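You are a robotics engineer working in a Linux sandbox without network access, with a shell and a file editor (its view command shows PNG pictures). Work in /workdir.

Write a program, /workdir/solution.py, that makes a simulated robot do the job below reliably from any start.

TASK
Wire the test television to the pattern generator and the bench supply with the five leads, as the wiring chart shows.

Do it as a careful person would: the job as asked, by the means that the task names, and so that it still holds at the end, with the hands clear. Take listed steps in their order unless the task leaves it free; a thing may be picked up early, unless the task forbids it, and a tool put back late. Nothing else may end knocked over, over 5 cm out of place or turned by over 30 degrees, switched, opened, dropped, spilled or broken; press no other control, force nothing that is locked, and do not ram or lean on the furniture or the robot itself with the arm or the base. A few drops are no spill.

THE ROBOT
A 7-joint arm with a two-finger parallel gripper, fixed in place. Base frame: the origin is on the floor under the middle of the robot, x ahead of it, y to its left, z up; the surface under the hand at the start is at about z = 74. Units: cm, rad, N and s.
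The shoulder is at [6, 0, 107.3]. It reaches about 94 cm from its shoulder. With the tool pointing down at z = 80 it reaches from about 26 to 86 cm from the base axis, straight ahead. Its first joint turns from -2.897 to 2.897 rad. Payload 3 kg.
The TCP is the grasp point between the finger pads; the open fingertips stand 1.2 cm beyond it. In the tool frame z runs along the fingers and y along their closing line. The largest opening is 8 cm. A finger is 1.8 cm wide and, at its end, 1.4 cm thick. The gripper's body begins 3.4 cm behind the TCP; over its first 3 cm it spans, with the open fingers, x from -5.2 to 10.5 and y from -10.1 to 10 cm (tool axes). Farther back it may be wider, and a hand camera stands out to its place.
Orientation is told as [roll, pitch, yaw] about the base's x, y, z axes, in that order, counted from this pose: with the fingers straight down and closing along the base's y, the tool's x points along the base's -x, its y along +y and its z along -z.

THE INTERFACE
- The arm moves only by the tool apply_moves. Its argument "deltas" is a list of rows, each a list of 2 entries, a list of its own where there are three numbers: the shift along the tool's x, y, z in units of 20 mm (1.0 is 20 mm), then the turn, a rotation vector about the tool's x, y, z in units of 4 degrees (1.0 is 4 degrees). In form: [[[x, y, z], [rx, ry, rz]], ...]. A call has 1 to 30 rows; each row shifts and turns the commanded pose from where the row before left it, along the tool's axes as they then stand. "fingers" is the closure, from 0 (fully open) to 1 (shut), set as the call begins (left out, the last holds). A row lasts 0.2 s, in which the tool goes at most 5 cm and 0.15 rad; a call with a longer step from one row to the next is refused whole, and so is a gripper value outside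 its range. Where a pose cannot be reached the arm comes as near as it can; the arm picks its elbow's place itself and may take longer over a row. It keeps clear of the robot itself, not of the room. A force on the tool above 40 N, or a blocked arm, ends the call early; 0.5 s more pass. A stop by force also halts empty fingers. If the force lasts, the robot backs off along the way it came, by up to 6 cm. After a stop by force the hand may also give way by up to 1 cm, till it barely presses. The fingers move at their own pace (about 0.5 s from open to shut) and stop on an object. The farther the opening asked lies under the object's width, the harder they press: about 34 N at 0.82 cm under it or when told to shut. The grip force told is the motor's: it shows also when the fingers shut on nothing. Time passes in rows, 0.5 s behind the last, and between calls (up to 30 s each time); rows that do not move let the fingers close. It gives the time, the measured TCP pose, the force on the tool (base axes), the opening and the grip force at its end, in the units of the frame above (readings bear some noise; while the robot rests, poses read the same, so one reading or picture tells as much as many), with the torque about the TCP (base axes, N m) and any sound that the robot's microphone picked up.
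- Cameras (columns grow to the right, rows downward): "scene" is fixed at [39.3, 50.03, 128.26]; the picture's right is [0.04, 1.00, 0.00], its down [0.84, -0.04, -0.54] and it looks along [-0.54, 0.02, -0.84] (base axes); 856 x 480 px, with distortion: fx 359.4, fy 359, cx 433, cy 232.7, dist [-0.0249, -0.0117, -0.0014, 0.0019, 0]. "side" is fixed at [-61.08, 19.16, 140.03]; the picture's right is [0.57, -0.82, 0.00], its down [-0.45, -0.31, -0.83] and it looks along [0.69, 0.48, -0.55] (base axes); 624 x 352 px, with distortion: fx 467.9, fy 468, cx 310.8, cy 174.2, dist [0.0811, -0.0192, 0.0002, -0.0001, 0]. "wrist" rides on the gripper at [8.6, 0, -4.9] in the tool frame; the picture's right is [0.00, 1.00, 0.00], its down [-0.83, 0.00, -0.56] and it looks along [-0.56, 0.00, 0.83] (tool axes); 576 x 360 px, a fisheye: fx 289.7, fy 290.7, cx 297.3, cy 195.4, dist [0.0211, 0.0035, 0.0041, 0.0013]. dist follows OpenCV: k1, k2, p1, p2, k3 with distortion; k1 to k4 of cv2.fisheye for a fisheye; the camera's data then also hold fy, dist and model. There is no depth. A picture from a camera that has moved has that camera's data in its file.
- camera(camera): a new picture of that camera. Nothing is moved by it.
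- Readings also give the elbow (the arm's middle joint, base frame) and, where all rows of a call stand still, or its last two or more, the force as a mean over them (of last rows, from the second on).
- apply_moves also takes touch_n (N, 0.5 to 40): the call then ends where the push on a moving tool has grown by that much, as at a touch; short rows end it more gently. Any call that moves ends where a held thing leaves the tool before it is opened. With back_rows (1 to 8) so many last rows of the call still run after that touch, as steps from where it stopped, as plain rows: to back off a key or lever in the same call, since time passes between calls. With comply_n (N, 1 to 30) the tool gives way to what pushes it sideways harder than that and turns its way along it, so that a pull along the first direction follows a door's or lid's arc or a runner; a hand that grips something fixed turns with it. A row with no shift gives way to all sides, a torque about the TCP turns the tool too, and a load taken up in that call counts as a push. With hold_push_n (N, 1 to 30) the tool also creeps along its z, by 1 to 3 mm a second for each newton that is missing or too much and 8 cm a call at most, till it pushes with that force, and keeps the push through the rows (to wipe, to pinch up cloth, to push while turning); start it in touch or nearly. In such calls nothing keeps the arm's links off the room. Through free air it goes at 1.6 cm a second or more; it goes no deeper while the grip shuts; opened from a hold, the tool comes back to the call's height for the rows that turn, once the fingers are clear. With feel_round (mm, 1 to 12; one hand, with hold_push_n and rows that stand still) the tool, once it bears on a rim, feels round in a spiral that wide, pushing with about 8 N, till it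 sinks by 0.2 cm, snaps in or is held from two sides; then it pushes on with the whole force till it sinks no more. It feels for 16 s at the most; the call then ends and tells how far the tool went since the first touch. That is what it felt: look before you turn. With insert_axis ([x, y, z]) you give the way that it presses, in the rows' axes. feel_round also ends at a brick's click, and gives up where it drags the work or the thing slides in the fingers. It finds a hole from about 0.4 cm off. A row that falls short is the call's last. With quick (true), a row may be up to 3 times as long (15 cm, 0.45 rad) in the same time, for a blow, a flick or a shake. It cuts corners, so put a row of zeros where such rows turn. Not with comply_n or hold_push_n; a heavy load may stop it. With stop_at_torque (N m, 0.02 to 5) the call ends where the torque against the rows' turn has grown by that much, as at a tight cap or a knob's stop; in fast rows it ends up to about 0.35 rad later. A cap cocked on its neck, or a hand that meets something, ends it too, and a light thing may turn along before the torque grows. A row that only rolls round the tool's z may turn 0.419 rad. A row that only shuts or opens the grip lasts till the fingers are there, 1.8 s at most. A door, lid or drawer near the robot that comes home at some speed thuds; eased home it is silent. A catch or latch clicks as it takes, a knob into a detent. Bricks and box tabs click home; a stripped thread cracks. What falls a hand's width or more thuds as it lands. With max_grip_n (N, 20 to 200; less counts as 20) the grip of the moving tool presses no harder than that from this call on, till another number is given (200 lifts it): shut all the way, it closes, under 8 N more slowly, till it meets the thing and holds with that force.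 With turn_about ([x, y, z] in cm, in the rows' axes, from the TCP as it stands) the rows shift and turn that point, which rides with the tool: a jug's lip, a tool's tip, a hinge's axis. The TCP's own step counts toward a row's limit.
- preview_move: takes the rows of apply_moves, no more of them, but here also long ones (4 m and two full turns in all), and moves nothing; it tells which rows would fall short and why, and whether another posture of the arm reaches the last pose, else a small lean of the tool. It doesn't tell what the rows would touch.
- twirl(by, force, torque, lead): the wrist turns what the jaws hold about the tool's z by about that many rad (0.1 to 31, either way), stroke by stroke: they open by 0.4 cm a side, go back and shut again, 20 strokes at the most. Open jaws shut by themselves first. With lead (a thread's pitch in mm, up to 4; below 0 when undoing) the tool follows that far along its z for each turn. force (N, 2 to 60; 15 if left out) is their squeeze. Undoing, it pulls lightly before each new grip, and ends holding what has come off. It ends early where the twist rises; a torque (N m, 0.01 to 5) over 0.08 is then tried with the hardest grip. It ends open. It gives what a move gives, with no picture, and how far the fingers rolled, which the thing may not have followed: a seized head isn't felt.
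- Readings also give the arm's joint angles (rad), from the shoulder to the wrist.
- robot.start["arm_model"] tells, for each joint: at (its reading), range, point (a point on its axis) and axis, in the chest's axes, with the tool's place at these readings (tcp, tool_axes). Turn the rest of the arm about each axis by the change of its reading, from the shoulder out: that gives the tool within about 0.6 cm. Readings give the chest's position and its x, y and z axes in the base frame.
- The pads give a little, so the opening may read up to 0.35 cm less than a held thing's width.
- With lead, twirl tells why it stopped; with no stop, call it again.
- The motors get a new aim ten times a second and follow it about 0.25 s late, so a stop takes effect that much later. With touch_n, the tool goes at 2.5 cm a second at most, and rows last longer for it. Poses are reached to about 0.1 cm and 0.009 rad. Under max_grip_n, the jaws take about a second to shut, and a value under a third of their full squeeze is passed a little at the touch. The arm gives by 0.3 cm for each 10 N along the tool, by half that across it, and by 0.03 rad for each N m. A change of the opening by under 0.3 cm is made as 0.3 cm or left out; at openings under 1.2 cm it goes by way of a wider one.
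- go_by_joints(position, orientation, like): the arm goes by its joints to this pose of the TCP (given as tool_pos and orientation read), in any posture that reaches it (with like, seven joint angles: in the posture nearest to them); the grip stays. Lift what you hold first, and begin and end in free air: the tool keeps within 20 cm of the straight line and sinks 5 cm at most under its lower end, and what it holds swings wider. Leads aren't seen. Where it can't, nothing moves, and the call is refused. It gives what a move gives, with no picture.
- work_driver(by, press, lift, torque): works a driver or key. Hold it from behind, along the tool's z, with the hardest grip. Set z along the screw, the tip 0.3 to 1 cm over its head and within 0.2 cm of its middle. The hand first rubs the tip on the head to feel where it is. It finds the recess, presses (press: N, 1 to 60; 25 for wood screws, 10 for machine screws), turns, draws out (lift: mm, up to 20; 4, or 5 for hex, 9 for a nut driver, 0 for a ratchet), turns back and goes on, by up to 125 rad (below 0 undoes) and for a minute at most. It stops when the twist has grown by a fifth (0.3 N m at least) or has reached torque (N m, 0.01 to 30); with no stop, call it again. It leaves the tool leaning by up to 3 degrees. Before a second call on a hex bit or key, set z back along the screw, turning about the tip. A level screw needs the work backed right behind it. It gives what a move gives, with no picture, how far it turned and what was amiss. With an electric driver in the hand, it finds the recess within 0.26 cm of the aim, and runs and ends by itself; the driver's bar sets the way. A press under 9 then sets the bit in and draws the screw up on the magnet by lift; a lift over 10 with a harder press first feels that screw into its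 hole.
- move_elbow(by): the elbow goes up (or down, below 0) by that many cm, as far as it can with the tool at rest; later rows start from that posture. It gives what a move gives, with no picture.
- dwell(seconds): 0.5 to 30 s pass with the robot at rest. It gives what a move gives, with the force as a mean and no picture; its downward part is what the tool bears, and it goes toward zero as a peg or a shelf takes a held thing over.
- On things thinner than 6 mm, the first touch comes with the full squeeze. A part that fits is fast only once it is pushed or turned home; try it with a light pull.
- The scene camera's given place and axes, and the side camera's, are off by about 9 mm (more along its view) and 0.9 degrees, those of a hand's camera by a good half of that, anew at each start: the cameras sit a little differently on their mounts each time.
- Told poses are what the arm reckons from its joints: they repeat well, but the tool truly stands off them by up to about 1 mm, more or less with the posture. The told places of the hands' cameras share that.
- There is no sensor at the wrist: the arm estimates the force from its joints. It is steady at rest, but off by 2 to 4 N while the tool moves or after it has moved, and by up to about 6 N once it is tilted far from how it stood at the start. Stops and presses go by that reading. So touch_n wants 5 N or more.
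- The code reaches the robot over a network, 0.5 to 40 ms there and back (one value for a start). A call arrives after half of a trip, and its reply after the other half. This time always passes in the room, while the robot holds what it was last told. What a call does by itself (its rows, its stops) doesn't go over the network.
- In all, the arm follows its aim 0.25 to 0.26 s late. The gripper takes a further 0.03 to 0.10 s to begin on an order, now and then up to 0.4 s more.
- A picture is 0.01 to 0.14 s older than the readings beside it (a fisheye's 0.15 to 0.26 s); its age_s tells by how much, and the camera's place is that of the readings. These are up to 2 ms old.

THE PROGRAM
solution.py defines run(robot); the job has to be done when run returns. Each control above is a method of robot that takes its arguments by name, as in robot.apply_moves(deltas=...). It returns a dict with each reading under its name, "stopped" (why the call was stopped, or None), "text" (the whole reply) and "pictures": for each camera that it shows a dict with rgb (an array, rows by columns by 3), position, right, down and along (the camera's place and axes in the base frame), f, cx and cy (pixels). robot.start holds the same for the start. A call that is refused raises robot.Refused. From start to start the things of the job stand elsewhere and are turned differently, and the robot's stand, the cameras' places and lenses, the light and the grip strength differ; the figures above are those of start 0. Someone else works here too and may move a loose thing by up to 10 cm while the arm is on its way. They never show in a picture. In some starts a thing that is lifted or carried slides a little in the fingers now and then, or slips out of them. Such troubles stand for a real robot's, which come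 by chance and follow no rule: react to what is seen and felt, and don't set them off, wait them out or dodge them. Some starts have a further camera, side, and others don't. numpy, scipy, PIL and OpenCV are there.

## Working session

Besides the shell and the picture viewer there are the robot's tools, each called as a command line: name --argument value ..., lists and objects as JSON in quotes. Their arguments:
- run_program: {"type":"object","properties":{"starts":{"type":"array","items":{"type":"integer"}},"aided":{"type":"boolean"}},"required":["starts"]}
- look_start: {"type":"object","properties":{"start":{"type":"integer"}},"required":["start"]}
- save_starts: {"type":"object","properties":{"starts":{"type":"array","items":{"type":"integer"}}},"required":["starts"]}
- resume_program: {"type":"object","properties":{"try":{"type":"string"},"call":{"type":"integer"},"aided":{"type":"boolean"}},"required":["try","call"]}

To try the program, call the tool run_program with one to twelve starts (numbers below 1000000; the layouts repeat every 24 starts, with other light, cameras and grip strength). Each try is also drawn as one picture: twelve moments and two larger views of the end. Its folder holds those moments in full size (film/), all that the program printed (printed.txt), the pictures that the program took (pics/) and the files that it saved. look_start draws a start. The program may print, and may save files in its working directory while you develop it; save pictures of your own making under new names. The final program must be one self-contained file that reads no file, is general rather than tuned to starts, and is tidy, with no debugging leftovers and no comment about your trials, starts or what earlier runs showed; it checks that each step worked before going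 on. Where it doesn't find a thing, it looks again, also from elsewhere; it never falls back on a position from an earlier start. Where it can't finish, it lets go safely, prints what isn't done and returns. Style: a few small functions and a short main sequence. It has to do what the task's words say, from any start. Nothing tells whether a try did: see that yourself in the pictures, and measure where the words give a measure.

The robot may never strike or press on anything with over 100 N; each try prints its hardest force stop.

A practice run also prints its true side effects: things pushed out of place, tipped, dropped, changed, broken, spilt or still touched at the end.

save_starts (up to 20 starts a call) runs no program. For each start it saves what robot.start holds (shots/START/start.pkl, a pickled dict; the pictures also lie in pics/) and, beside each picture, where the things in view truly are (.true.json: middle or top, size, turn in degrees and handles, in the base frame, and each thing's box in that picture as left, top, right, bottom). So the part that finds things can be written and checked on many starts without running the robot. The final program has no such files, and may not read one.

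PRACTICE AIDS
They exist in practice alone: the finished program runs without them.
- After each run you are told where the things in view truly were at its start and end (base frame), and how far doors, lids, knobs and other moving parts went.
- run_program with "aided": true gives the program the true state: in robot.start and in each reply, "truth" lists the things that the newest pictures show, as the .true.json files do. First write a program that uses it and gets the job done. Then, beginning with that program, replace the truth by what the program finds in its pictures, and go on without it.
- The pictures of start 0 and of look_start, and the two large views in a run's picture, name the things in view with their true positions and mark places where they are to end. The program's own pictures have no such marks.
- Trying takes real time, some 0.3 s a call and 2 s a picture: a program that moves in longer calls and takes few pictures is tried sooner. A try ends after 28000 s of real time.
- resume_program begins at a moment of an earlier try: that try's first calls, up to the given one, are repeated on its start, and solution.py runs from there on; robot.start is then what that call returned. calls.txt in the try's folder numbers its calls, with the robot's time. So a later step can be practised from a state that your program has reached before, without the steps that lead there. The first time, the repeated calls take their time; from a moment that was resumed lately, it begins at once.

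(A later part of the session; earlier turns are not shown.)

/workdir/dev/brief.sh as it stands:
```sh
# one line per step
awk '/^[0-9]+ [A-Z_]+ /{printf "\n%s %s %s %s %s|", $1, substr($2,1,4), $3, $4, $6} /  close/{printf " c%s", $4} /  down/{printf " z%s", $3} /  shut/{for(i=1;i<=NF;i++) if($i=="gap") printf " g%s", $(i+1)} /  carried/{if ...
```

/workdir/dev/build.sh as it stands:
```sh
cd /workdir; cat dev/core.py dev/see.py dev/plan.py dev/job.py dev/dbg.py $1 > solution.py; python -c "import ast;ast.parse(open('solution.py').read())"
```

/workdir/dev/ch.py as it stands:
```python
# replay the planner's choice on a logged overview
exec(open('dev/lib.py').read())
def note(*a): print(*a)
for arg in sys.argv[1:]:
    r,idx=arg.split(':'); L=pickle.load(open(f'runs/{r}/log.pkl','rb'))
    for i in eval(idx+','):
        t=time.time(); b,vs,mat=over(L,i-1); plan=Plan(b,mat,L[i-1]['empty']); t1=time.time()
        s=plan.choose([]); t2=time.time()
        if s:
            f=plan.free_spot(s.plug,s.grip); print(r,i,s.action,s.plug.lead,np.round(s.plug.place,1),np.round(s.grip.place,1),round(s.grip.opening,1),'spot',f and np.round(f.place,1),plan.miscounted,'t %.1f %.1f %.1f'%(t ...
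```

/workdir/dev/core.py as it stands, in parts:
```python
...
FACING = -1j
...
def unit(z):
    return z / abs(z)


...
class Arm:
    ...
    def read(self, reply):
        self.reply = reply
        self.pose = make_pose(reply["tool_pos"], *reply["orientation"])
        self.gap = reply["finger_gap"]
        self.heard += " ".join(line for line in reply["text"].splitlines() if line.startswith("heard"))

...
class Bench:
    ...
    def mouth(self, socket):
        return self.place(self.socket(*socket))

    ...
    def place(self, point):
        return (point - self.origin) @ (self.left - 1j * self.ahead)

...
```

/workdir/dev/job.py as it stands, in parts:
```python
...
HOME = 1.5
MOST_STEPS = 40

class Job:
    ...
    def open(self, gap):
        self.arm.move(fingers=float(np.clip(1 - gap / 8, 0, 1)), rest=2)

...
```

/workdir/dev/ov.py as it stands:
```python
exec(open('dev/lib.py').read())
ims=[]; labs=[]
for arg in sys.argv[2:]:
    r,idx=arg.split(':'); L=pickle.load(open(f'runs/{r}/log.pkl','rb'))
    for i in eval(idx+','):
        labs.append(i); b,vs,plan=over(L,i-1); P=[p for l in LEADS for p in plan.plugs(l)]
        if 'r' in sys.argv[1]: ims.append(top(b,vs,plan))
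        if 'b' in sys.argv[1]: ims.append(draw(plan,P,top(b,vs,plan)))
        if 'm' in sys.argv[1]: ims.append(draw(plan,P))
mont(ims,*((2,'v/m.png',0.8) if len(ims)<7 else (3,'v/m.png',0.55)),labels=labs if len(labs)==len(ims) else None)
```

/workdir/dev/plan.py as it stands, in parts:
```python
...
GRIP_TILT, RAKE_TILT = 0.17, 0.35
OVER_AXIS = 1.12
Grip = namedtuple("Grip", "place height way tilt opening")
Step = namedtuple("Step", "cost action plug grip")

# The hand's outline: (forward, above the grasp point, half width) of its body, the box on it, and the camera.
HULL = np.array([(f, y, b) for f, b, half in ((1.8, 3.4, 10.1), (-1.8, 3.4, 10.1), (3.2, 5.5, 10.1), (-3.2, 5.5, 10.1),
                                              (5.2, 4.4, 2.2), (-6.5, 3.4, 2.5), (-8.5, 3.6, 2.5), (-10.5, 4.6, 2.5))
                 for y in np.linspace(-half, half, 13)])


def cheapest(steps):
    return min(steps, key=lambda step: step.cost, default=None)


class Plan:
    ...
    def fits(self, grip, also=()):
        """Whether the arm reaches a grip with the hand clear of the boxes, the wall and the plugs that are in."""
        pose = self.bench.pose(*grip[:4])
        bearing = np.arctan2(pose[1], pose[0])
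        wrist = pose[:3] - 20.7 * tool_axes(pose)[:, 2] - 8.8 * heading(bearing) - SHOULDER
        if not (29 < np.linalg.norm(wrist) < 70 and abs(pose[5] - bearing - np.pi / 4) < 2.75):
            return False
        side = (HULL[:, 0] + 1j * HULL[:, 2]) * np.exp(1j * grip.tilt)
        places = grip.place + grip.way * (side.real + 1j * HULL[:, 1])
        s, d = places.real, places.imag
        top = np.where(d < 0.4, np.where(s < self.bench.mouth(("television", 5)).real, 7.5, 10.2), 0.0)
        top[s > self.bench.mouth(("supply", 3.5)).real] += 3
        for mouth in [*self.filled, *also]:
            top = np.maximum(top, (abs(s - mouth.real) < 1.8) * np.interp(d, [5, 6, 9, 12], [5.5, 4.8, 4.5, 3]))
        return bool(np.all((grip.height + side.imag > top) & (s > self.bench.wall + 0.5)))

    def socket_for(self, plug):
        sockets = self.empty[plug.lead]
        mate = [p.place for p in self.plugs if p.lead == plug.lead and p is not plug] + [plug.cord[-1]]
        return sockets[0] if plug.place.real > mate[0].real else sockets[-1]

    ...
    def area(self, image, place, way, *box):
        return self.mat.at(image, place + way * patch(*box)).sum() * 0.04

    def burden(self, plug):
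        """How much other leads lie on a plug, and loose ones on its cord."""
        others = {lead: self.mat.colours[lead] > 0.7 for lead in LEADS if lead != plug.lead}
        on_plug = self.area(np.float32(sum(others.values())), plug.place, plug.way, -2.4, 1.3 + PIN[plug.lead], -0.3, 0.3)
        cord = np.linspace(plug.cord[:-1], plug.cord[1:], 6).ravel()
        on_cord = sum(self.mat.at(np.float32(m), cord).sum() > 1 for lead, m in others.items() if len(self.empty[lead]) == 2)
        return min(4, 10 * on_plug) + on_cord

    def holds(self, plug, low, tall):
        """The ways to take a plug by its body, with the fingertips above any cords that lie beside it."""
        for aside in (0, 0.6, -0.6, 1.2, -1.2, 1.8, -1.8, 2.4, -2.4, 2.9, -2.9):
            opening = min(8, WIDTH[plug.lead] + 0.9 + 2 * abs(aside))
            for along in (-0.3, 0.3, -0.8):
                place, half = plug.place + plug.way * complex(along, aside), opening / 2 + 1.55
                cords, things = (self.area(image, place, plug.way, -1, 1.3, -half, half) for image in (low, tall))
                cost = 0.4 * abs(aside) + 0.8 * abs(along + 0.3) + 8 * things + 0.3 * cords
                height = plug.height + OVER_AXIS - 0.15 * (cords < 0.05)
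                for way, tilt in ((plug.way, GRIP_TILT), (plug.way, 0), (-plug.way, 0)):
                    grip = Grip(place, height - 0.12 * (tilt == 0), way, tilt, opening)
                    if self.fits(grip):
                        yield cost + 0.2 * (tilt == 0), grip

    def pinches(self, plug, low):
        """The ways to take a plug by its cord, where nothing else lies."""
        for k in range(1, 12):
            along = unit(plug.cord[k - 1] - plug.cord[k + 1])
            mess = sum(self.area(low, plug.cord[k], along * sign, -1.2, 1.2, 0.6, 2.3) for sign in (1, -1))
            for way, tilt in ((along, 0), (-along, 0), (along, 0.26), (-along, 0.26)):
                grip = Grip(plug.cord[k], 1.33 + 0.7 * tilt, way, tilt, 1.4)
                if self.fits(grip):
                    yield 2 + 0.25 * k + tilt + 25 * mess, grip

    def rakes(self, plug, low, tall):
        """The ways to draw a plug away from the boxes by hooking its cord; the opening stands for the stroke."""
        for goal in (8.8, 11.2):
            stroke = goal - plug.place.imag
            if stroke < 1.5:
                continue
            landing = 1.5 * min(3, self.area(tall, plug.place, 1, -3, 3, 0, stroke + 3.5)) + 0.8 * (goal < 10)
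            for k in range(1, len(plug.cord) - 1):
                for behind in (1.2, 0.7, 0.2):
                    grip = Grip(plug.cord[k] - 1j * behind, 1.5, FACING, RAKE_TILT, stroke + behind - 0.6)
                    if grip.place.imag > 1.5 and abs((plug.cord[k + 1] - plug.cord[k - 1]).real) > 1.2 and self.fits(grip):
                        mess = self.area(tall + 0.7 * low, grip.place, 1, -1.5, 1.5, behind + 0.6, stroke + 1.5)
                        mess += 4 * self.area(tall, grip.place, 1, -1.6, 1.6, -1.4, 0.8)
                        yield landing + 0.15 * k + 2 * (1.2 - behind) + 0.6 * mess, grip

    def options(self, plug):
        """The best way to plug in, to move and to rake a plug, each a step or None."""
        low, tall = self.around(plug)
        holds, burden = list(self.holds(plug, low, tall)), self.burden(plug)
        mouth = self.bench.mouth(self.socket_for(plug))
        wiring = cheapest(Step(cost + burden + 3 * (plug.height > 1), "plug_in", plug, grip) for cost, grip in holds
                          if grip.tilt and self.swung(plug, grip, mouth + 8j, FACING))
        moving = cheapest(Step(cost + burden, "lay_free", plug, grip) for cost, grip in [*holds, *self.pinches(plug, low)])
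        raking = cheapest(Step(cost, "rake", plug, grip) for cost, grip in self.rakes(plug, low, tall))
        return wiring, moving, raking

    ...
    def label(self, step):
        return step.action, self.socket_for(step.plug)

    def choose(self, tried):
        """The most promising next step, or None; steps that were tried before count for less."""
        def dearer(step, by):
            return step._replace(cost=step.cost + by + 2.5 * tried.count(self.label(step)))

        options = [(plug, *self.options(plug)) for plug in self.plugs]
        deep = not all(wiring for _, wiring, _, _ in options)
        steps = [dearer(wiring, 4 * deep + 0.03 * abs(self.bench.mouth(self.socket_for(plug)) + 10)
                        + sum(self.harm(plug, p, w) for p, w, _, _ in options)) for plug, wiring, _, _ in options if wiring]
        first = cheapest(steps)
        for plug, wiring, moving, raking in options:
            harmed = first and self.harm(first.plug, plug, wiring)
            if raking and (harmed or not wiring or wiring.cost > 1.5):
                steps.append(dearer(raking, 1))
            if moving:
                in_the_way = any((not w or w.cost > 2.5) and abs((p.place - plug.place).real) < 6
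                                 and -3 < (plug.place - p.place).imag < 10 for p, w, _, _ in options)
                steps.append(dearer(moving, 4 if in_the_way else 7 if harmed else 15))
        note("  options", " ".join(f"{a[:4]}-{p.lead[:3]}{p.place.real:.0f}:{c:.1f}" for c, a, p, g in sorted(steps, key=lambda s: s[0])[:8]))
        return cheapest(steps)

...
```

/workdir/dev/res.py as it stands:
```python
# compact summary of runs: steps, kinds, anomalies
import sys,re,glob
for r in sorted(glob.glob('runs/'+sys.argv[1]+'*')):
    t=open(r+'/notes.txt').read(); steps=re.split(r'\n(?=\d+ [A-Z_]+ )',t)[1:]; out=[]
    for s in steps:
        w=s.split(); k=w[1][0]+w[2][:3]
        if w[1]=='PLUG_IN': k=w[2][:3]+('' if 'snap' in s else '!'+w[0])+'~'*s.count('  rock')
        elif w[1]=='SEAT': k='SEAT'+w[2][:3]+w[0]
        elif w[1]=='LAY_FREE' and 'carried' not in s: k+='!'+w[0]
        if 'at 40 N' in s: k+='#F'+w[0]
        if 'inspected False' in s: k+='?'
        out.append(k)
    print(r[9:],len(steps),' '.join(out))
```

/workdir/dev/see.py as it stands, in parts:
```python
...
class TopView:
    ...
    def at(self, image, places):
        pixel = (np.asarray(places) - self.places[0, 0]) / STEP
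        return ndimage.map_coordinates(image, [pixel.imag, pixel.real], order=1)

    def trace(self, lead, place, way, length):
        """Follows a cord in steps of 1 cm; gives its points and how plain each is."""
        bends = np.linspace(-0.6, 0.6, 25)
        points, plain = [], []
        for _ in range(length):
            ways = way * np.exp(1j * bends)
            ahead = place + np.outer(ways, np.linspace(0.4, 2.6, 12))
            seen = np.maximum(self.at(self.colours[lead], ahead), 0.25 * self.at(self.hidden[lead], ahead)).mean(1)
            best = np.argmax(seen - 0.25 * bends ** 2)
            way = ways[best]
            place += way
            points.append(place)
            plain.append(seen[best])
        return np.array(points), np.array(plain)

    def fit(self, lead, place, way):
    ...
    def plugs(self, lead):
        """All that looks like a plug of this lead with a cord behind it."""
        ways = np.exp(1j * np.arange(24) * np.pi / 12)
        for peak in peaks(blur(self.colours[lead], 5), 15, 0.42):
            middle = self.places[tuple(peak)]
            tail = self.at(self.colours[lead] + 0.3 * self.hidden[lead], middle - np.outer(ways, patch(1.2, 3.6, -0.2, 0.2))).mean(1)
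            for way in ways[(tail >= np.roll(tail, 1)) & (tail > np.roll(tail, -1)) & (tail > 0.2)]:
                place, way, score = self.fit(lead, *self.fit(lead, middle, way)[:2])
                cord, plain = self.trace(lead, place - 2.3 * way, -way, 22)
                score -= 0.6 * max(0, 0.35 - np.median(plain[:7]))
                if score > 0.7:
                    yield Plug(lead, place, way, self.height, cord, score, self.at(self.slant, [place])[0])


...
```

```bash
cd /workdir; python dev/res.py 011; sh dev/brief.sh runs/011_start31 | cut -c1-110 | head -30; grep "^t \|options" runs/011_start34/notes.txt | head -14 | cut -c1-230
```

```text
start29 17 Rwhi Rbla yel whi Lred red yel Rwhi Rwhi Lblu bla whi blu blu Lred bla red
start31 36 Lred Rwhi Lwhi Rbla whi red bla!29 blu Lyel bla whi yel Lred Lred Lred Lred Lblu Lyel Lblu Lred Lyel Lblu Lred Lyel Lblu Lred Lyel Lred red!99 red Lblu Lyel Lblu Lyel blu yel
start34 40 Rwhi Lblu Lblu red whi yel Lwhi Lyel Rbla Rbla Lred Lblu Lwhi Lred Lblu Lyel Lyel Lblu Lwhi Lred Lblu Lblu Lblu Lred Lyel Lwhi Lblu Rbla Lwhi Rbla Rbla Lwhi Lwhi Lwhi Lwhi Lblu Lred Lyel Rbla Lwhi
start39 17 Rwhi Lblu Lblu Lwhi Rbla Rbla blu bla yel whi red whi yel red Rbla bla blu
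start44 17 Lblu Rbla Lblu Rbla blu Rbla Lwhi bla Rbla yel whi red yel whi red bla#F62 blu
start45 15 Rbla Rwhi Rbla Rbla Rwhi red whi blu yel bla bla blu yel whi red

11 LAY_ red (-35.6+13.2j) (-0.3-0j)| c0.99 z1.65 g1.17
14 RAKE white (-34.6+8.8j) (-4.3+1.1j)| z1.52
16 LAY_ white (-34.5+11.8j) (-0.3+0j)| c0.99 z1.66 g1.17
19 RAKE black (-34.1+5.4j) (-4.4+1.1j)| z1.51
21 PLUG white (9.5+11.1j) (-0.3+0j)| c0.95 z1.64 g1.17 SNAP (0.02-0.09j)
25 PLUG red (10.7+29.1j) (-0.3+0j)| c0.99 z1.55 g1.17 SNAP (-0.01-0.27j)
29 PLUG black (-34.2+11.4j) (-0.3+0j)| c0.86 z1.7 g2.26
32 PLUG blue (-23.9+15.3j) (-0.3-0j)| c0.97 z1.83 g1.12 (0.16+0.44j) SNAP (0.12-0.09j)
36 LAY_ yellow (-30+24.8j) (-0.3-0j)| c0.98 z1.78 g1.17
39 PLUG black (-34.2+12.7j) (-0.3-0j)| c0.94 z1.85 g2.0 SNAP (0.07-0.1j)
43 PLUG white (-43.7+19.5j) (-0.8-0j)| c0.98 z1.57 g1.14 SNAP (0.08-0.24j)
47 PLUG yellow (-35.2+23.1j) (-0.3+0j)| c0.99 z1.69 g1.14 SNAP (0.09-0.1j)
51 LAY_ red (-27.7+32.8j) (-0.3+0j)| c0.98 z1.4 g1.17
54 LAY_ red (-29.5+30.8j) (-0.3-0j)| c0.98 z1.35 g1.17
57 LAY_ red (-32.7+30j) (-0.3+0j)| c0.98 z1.33 g1.2
60 LAY_ red (-33.4+27.2j) (-0.3+0j)| c0.98 z1.31 g1.17
63 LAY_ blue (28.4+16.4j) (-0.3+0j)| c0.98 z1.54 g1.14
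66 LAY_ yellow (16.7+22j) (-0.3-0j)| c0.99 z1.79 g1.14
69 LAY_ blue (25.8+16.8j) (-0.3+0j)| c0.98 z1.64 g1.17
72 LAY_ red (-33.1+31.1j) (-0.3+0j)| c0.98 z1.34 g1.2
75 LAY_ yellow (11.7+24j) (-0.3-0j)| c0.99 z1.73 g1.14
78 LAY_ blue (23.2+18j) (-0.3-0j)| c0.99 z1.6 g1.17
81 LAY_ red (-31.1+32.2j) (-0.3-0j)| c0.98 z1.47 g1.17
84 LAY_ yellow (9.2+26.4j) (-0.3-0j)| c0.99 z1.85 g1.12
87 LAY_ blue (23.3+21j) (-0.3-0j)| c0.98 z1.86 g1.12
90 LAY_ red (-28.6+33.3j) (-0.3-0j)| c0.98 z1.53 g1.14
93 LAY_ yellow (7.3+29.2j) (-0.3+0j)| c0.99 z1.61 g1.17
96 LAY_ red (-26.5+37j) (-0.3-0j)| c0.98 z1.59 g1.14
99 PLUG red (-24.7+40.9j) (-0.3-0j)| c0.99 z1.58 g1.17
t 31.2 blu(-26,12)0.99 blu(25,10)0.99 bla(24,3)0.99 bla(-27,4)0.94 yel(-25,21)0.99 yel(26,19)0.99 whi(11,8)0.99 whi(-40,6)0.99 red(-33,16)0.99 red(17,12)0.98 
  options rake-whi-40:1.1 rake-whi11:1.7 lay_-blu25:4.2 lay_-blu-26:4.4 plug-red17:5.4 plug-whi11:6.1 rake-bla-27:9.9 lay_-red-33:15.1
t 51.8 blu(-26,12)0.98 blu(25,11)0.99 bla(24,3)0.98 bla(-27,4)0.94 yel(-25,21)0.99 yel(26,19)0.99 whi(10,10)0.99 whi(-40,11)0.99 red(-33,16)0.99 red(17,12)0.98 
  options lay_-blu25:4.0 plug-red17:4.7 plug-whi10:5.3 lay_-blu-26:6.2 rake-bla-27:10.1 lay_-whi-40:15.0 lay_-red-33:15.0 lay_-yel-25:15.3
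t 81.3 blu(-25,12)0.99 blu(24,24)0.99 bla(24,3)0.98 bla(-27,3)0.96 yel(-25,21)0.99 yel(26,19)0.99 whi(10,10)0.99 whi(-41,11)0.99 red(-33,15)0.99 red(16,12)0.98 
  options lay_-blu-25:4.2 plug-red16:4.4 plug-whi10:4.9 rake-bla-27:9.6 lay_-whi-41:15.0 lay_-red-33:15.1 lay_-red16:15.2 lay_-yel26:15.3
t 110.0 blu(-20,25)0.99 blu(25,24)0.99 bla(25,3)0.99 bla(-27,4)0.95 yel(-25,21)0.99 yel(26,19)0.99 whi(10,10)0.99 whi(-40,11)0.99 red(-33,15)0.99 red(17,12)0.99 
  options plug-red17:4.9 plug-whi10:5.0 rake-bla-27:5.2 lay_-whi-40:15.0 lay_-red-33:15.0 lay_-yel26:15.4 lay_-yel-25:15.6 lay_-whi10:15.7
t 143.3 blu(-22,26)0.99 blu(25,25)0.99 bla(-27,3)0.97 bla(24,3)0.98 yel(-25,21)0.99 yel(26,19)0.99 whi(10,10)0.99 whi(-40,11)0.99 red(-34,15)0.99 
  options plug-whi10:4.8 lay_-whi-40:15.0 lay_-red-34:15.0 lay_-whi10:15.5 lay_-yel26:15.5 lay_-yel-25:15.6 lay_-blu25:17.5 lay_-blu-22:17.8
t 180.8 blu(-22,26)0.99 blu(25,25)0.99 bla(-27,3)0.96 bla(24,3)0.98 yel(-25,21)0.99 yel(26,19)0.99 whi(-41,12)0.99 red(-34,15)0.99 
  options plug-yel26:5.0 lay_-whi-41:15.0 lay_-red-34:15.0 lay_-yel-25:15.4 lay_-yel26:15.6 lay_-blu-22:17.5 lay_-blu25:17.5 plug-blu-22:29.1
t 217.3 blu(-22,26)0.99 blu(25,25)0.99 bla(24,3)0.97 bla(-27,3)0.95 yel(-26,21)0.99 whi(-41,12)0.99 red(-34,16)0.99 
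  options lay_-whi-41:15.1 lay_-red-34:15.1 lay_-yel-26:16.6 lay_-blu-22:17.5 lay_-blu25:17.5 plug-blu-22:29.1 plug-blu25:29.9 plug-yel-26:31.0
```

```bash
cd /workdir && python dev/ov.py b 011_start31:11 011_start34:11
```

```text
(no output)
```

View /workdir/v/m.png

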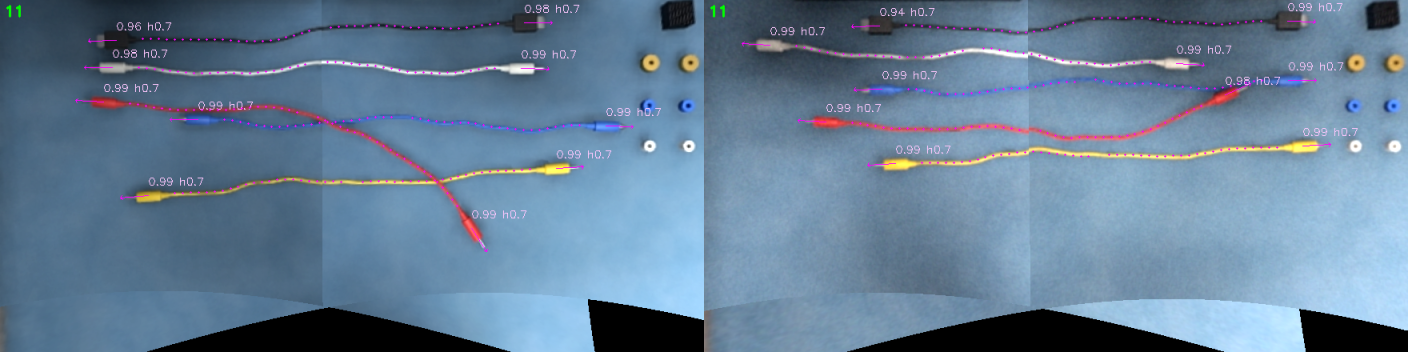

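```bash
cd /workdir && grep -A2 "RAKE" runs/011_start34/notes.txt | cut -c1-160 | grep -v "^t \|^--"; python dev/ov.py b 011_start34:38,40 011_start31:51,99; grep -A8 "^99 " runs/011_start31/notes.txt | cut -c1-150;  grep -A14 "^62 " runs/011_start44/notes.txt | cut -c1-150
```

```text
11 RAKE white (-40.3+6j) grip (-4.2+1.1j) 1.5 0.35 5.76
  down (-36.1+5.2j) 1.45 F [0 1 2] gap 0.0 
  raked (-36+11j) 1.51 F [ 1 -1  0] gap 0.0 
37 RAKE black (-26.6+3.8j) grip (-8.3-0.1j) 1.5 0.35 6.95
  down (-18.3+3.9j) 1.74 F [ 1 -1  2] gap 0.0 
  raked (-18.2+11j) 1.7 F [2 1 1] gap 0.0 
39 RAKE black (-26.4+3.7j) grip (-10.3-0.4j) 1.5 0.35 7.06
  down (-16.1+3.8j) 1.62 F [ 0 -1  5] gap 0.0 
  raked (-16+10.9j) 1.49 F [1 0 2] gap 0.0 
92 RAKE black (-26+3.6j) grip (-10.3-0.1j) 1.5 0.35 7.18
  down (-15.6+3.8j) 1.59 F [-1 -1  4] gap 0.0 
  raked (-15.6+11.1j) 1.6 F [2 1 0] gap 0.0 
97 RAKE black (-25.9+3.7j) grip (-9.3-0.6j) 1.5 0.35 7.06
  down (-16.5+3.9j) 1.55 F [ 0 -2  1] gap 0.0 
  raked (-16.5+11j) 1.61 F [1 0 1] gap 0.0 
99 RAKE black (-26.5+3.8j) grip (-8.3-0.1j) 1.5 0.35 6.99
  down (-18.1+4j) 1.55 F [ 0 -3  1] gap 0.0 
  raked (-18.1+11.1j) 1.57 F [ 0 -1  1] gap 0.0 
122 RAKE black (-26.1+3.6j) grip (-10.3-0.7j) 1.5 0.35 7.16
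  down (-15.7+3.8j) 1.63 F [1 0 3] gap 0.0 
  raked (-15.6+10.9j) 1.53 F [1 0 1] gap 0.0 
99 PLUG_IN red (-24.7+40.9j) grip (-0.3-0j) 1.62 0.17 2.2
  close (0.55+0.01j) -0.85 0.99
  down (-24.7+41j) 1.58 F [0 2 0] gap 2.24 
  shut (-24.7+41j) 1.57 F [0 3 0] gap 1.17 
  carried (-30.8+8.8j) 8.38 F [-1  2  4] gap 1.17 
  pre (-30.6+5.9j) 7.96 F [-1  2  0] gap 1.17 
t 886.7 blu(21,19)0.99 bla(18,3)0.98 yel(6,32)0.99 red(-21,40)0.99 
  options plug-red-21:7.7 lay_-yel6:16.6 lay_-blu21:25.2 plug-blu21:30.1 plug-yel6:32.0 lay_-red-21:38.0
103 PLUG_IN red (-21+40.3j) grip (-0.3+0j) 1.77 0.17 2.2
62 PLUG_IN black (22.8+9.3j) grip (0.3+1.8j) 1.77 0.17 6.6
  close (-0.28+0j) -0.16 0.97
  down (23.3+11j) 1.8 F [0 0 2] gap 6.57 
  shut (23.3+11j) 1.83 F [0 0 1] gap 2.01 
  carried (11.1+8.1j) 8.54 F [ 1  3 -1] gap 2.01 
  pre (11.1+2.5j) 5.75 F [ 0 -1  2] gap 2.01 
  feel (11.1+1.3j) 5.71 F [-2  0 -2] gap 2.01 row 5: F passed its limit at 40 N (the  heard: snap
  short (0.02+0.09j)
t 556.2 blu(22,17)0.99 
  options plug-blu22:0.9 lay_-blu22:17.5
68 PLUG_IN blue (21.6+16.7j) grip (-0.3-0j) 1.62 0.17 2.2
  close (0.14+0.16j) -0.05 0.99
  down (21.2+16.7j) 1.61 F [0 1 3] gap 2.17 
  shut (21.2+16.7j) 1.61 F [0 1 3] gap 1.15 
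  carried (18.5+8.9j) 8.56 F [ 2  2 -2] gap 1.15 
```

View /workdir/v/m.png

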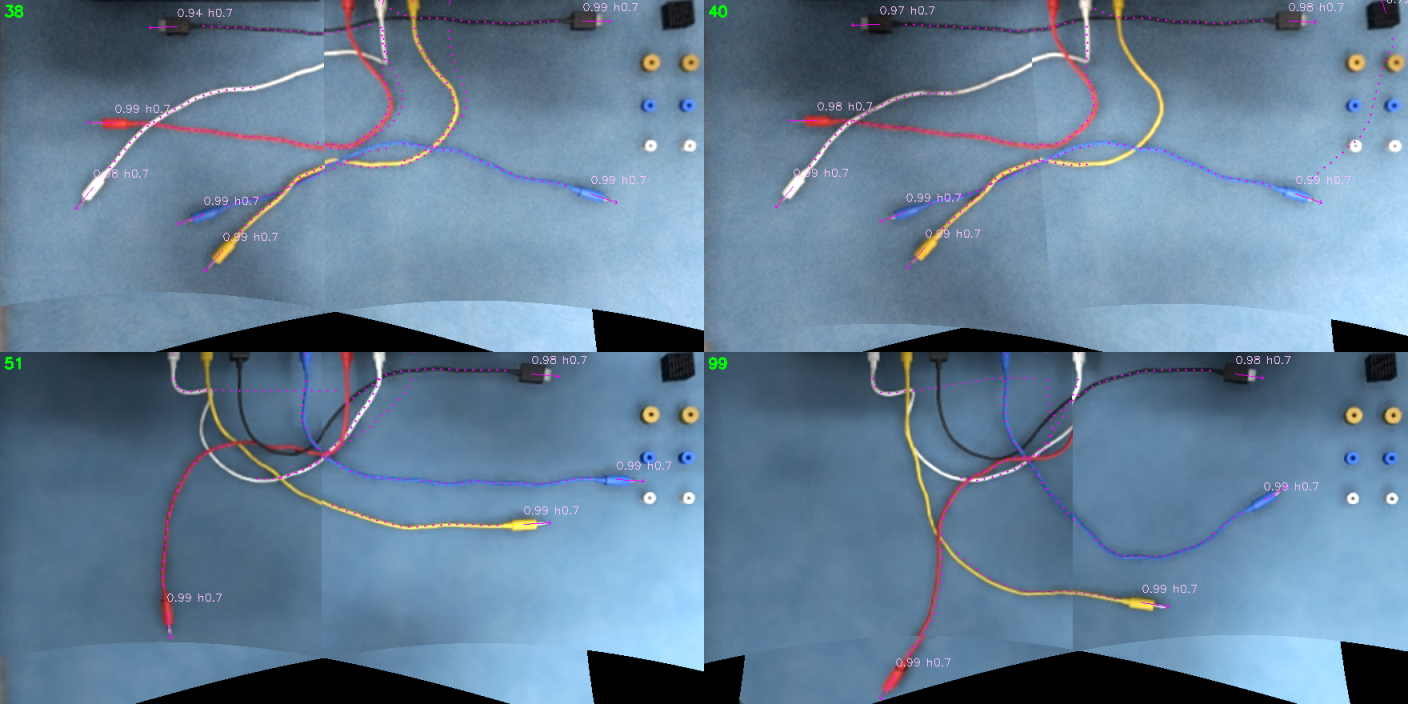

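```bash
cd /workdir && python - <<'E'
s=open('dev/see.py').read()
s=s.replace('''            way = ways[best]
            place += way
''','''            way = ways[best]
            place += way
            across = 1j * way * np.linspace(-0.5, 0.5, 11)
            weights = self.at(self.colours[lead], place + across)
            place += weights @ across / (weights.sum() + 0.5)
''').replace("-way, 22)","-way, 40)")
open('dev/see.py','w').write(s)
s=open('dev/plan.py').read()
a=s.index('# The hand'); b=s.index('def cheapest')
s=s[:a]+'''# The hand's outline: (forward, above the grasp point, half width) of its body, the box on it, and the camera.
EDGES = [(1.8, 3.4, 10.1), (-1.8, 3.4, 10.1), (3.2, 5.5, 10.1), (-3.2, 5.5, 10.1), (-7, 3.5, 2.5), (-10.5, 3.5, 2.5),
         *((forward, 4.43, 2.2) for forward in np.linspace(3.4, 5.2, 10))]
HULL = np.array([(forward, y, above) for forward, above, half in EDGES for y in np.linspace(-half, half, int(half) + 3)])


'''+s[b:]
s=s.replace('''np.where(d < 0.4, np.where(s < self.bench.mouth(("television", 5)).real, 7.5, 10.2), 0.0)''','''np.where(d < 0.3, np.where(s < self.bench.mouth(("television", 5)).real, 7.1, 10.2), 0.0)''')
s=s.replace("plug.cord[-1]","plug.cord[ANCHOR]").replace("OVER_AXIS = 1.12\n","OVER_AXIS = 1.12\nANCHOR = 21\n")
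s=s.replace("cord = np.linspace(plug.cord[:-1], plug.cord[1:], 6).ravel()","cord = np.linspace(plug.cord[:ANCHOR], plug.cord[1:ANCHOR + 1], 6).ravel()")
s=s.replace('''    def holds(self''','''    def stretches(self, plug, count):
        """Number, place and direction of the points of a plug's cord that are plain to see."""
        plain = self.mat.at(self.mat.colours[plug.lead], plug.cord) > 0.35
        return [(k, plug.cord[k], unit(plug.cord[k - 1] - plug.cord[k + 1])) for k in range(1, count) if plain[k]]

    def holds(self''')
s=s.replace('''        for k in range(1, 12):
            along = unit(plug.cord[k - 1] - plug.cord[k + 1])
            mess = sum(self.area(low, plug.cord[k], along * sign, -1.2, 1.2, 0.6, 2.3) for sign in (1, -1))''','''        for k, point, along in self.stretches(plug, 12):
            mess = sum(self.area(low, point, along * sign, -1.2, 1.2, 0.6, 2.3) for sign in (1, -1))''').replace("Grip(plug.cord[k], 1.33","Grip(point, 1.33")
a=s.index('    def rakes('); b=s.index('    def options(')
s=s[:a]+'''    def rakes(self, plug, low, tall):
        """The ways to draw a plug away from the boxes by hooking its cord; the opening stands for the stroke."""
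        hooks = [(k, behind, Grip(point - 1j * behind, 1.5, FACING, RAKE_TILT, 0))
                 for k, point, along in self.stretches(plug, 38) if abs(along.real) > 0.6 and point.imag < 10
                 for behind in (1.3, 1.0, 0.8)]
        hooks = [hook for hook in hooks if self.fits(hook[2])]
        for goal in (8.8, 11.2):
            stroke = goal - plug.place.imag
            landing = 1.5 * min(3, self.area(tall, plug.place, 1, -3, 3, 0, max(0, stroke) + 3.5)) + 0.8 * (goal < 10)
            for k, behind, grip in hooks if stroke > 1.5 else ():
                mess = self.area(tall + 0.7 * low, grip.place, 1, -1.5, 1.5, behind + 0.6, stroke + 1.5)
                mess += 4 * self.area(tall, grip.place, 1, -1.6, 1.6, -1.4, 0.8) + self.area(tall, grip.place, 1, -2.5, 2.5, 10, 11.4)
                yield landing + 0.2 * k + 3 * (1.3 - behind) + 0.6 * mess, grip._replace(opening=stroke + behind - 0.6)

'''+s[b:]
s=s.replace('''            return step._replace(cost=step.cost + by + 2.5 * tried.count(self.label(step)))
''','''            count = tried.count(self.label(step))
            return step._replace(cost=step.cost + by + {"plug_in": 2.5, "rake": 0.7 * count, "lay_free": 2.5 * count}[step.action] * count)
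''').replace("4 * deep","25 * deep").replace("7 if harmed else 15","7 if harmed else 45")
s=s.replace('''        ways = side * np.exp(1j * np.clip(np.angle((places - plug.cord[ANCHOR]) * side), -0.6, 0.6))
        cost = 0.15 * abs(places - plug.place) + 6 * (abs(places - plug.place) < 3)
''','''        slew = np.angle((places - plug.cord[ANCHOR]) * side)
        ways = side * np.exp(1j * np.clip(slew, -0.6, 0.6))
        cost = 0.15 * abs(places - plug.place) + 6 * (abs(places - plug.place) < 3) + 12 * np.maximum(0, abs(slew) - 0.6)
''')
open('dev/plan.py','w').write(s)
s=open('dev/job.py').read()
s=s.replace("MOST_STEPS = 40","MOST_STEPS = 36")
open('dev/job.py','w').write(s)
E
sh dev/build.sh; python dev/ch.py 011_start34:11,13,16,19 011_start31:11,19,21,51 011_start45:11 011_start29:11 | cut -c1-200
```

```text
  options rake-whi11:1.8 rake-whi-40:3.0 lay_-blu25:4.0 lay_-blu-26:4.4 rake-bla-27:7.3 plug-red17:26.4 plug-whi11:26.8 lay_-red-33:45.1
011_start34 11 rake white (10.6+8.3j) (6.3+6.8j) 3.6 spot (11+21.5j) set() t 0.9 0.4 0.1
  options lay_-blu25:4.0 lay_-blu-26:6.2 rake-bla-27:7.3 rake-bla24:14.8 plug-red17:25.7 plug-whi10:26.3 lay_-whi-40:45.0 lay_-red-33:45.0
011_start34 13 lay_free blue (24.6+10.6j) (24.3+10.6j) 2.2 spot (23.7+23.8j) set() t 0.7 0.4 0.1
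  options lay_-blu-25:4.2 rake-bla-27:7.4 rake-bla24:8.0 plug-red16:25.4 plug-whi10:25.5 lay_-blu24:45.0 lay_-whi-41:45.0 lay_-red-33:45.1
011_start34 16 lay_free blue (-24.8+11.5j) (-24.5+11.6j) 2.2 spot (-19.8+24.9j) set() t 0.6 0.4 0.1
  options rake-bla-27:2.9 rake-bla25:9.7 plug-red17:25.9 plug-whi10:26.0 lay_-blu25:45.0 lay_-whi-40:45.0 lay_-red-33:45.0 lay_-yel26:45.4
011_start34 19 rake black (-26.6+3.6j) (-21.3+2.6j) 8.0 spot (-30.9+18.5j) set() t 0.7 0.4 0.1
  options lay_-red-36:4.2 lay_-whi17:4.7 rake-whi-35:5.9 rake-bla-34:6.3 rake-bla17:11.1 plug-red10:25.9 plug-whi17:26.0 plug-blu-24:26.6
011_start31 11 lay_free red (-35.6+13.2j) (-35.3+13.2j) 2.2 spot (-39.8+23.9j) set() t 0.8 0.5 0.1
  options rake-bla-34:1.8 rake-bla17:6.6 plug-whi9:25.3 plug-red11:25.4 plug-blu-24:25.6 lay_-blu27:45.0 lay_-whi9:45.0 lay_-yel-30:45.0
011_start31 19 rake black (-34.1+5.4j) (-29.8+4j) 6.5 spot (-33.7+14j) set() t 0.7 0.5 0.1
  options rake-bla16:5.6 plug-whi10:25.3 plug-red11:25.5 plug-blu-24:25.7 lay_-blu27:45.0 lay_-whi10:45.0 lay_-bla-34:45.2 lay_-red11:45.3
011_start31 21 rake black (16.2+3.3j) (-7+3.7j) 8.6 spot (3.9+14.9j) set() t 0.7 0.4 0.1
  options lay_-red-28:5.9 lay_-blu28:45.0 lay_-yel17:46.3 plug-blu28:50.9 plug-yel17:51.7
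011_start31 51 lay_free red (-27.7+32.8j) (-27.8+32.5j) 2.2 spot (-36.8+22.8j) set() t 0.8 0.1 0.1
  options rake-bla27:1.2 rake-whi-42:1.6 rake-bla-24:3.4 rake-whi9:6.1 lay_-blu-35:45.0 lay_-yel27:45.0 lay_-red25:45.0 lay_-yel-24:45.1
011_start45 11 rake black (27+6.6j) (22.7+5.1j) 5.3 spot (23.1+24.5j) set() t 0.9 0.5 0.1
  options lay_-blu-33:4.0 rake-whi-40:4.4 lay_-blu18:4.8 rake-bla-31:5.7 rake-bla20:5.9 plug-blu-33:25.1 plug-whi10:26.1 plug-red19:27.2
011_start29 11 lay_free blue (-32.6+12.7j) (-32.3+12.7j) 2.2 spot (-40.7+17j) set() t 0.7 0.5 0.1
```

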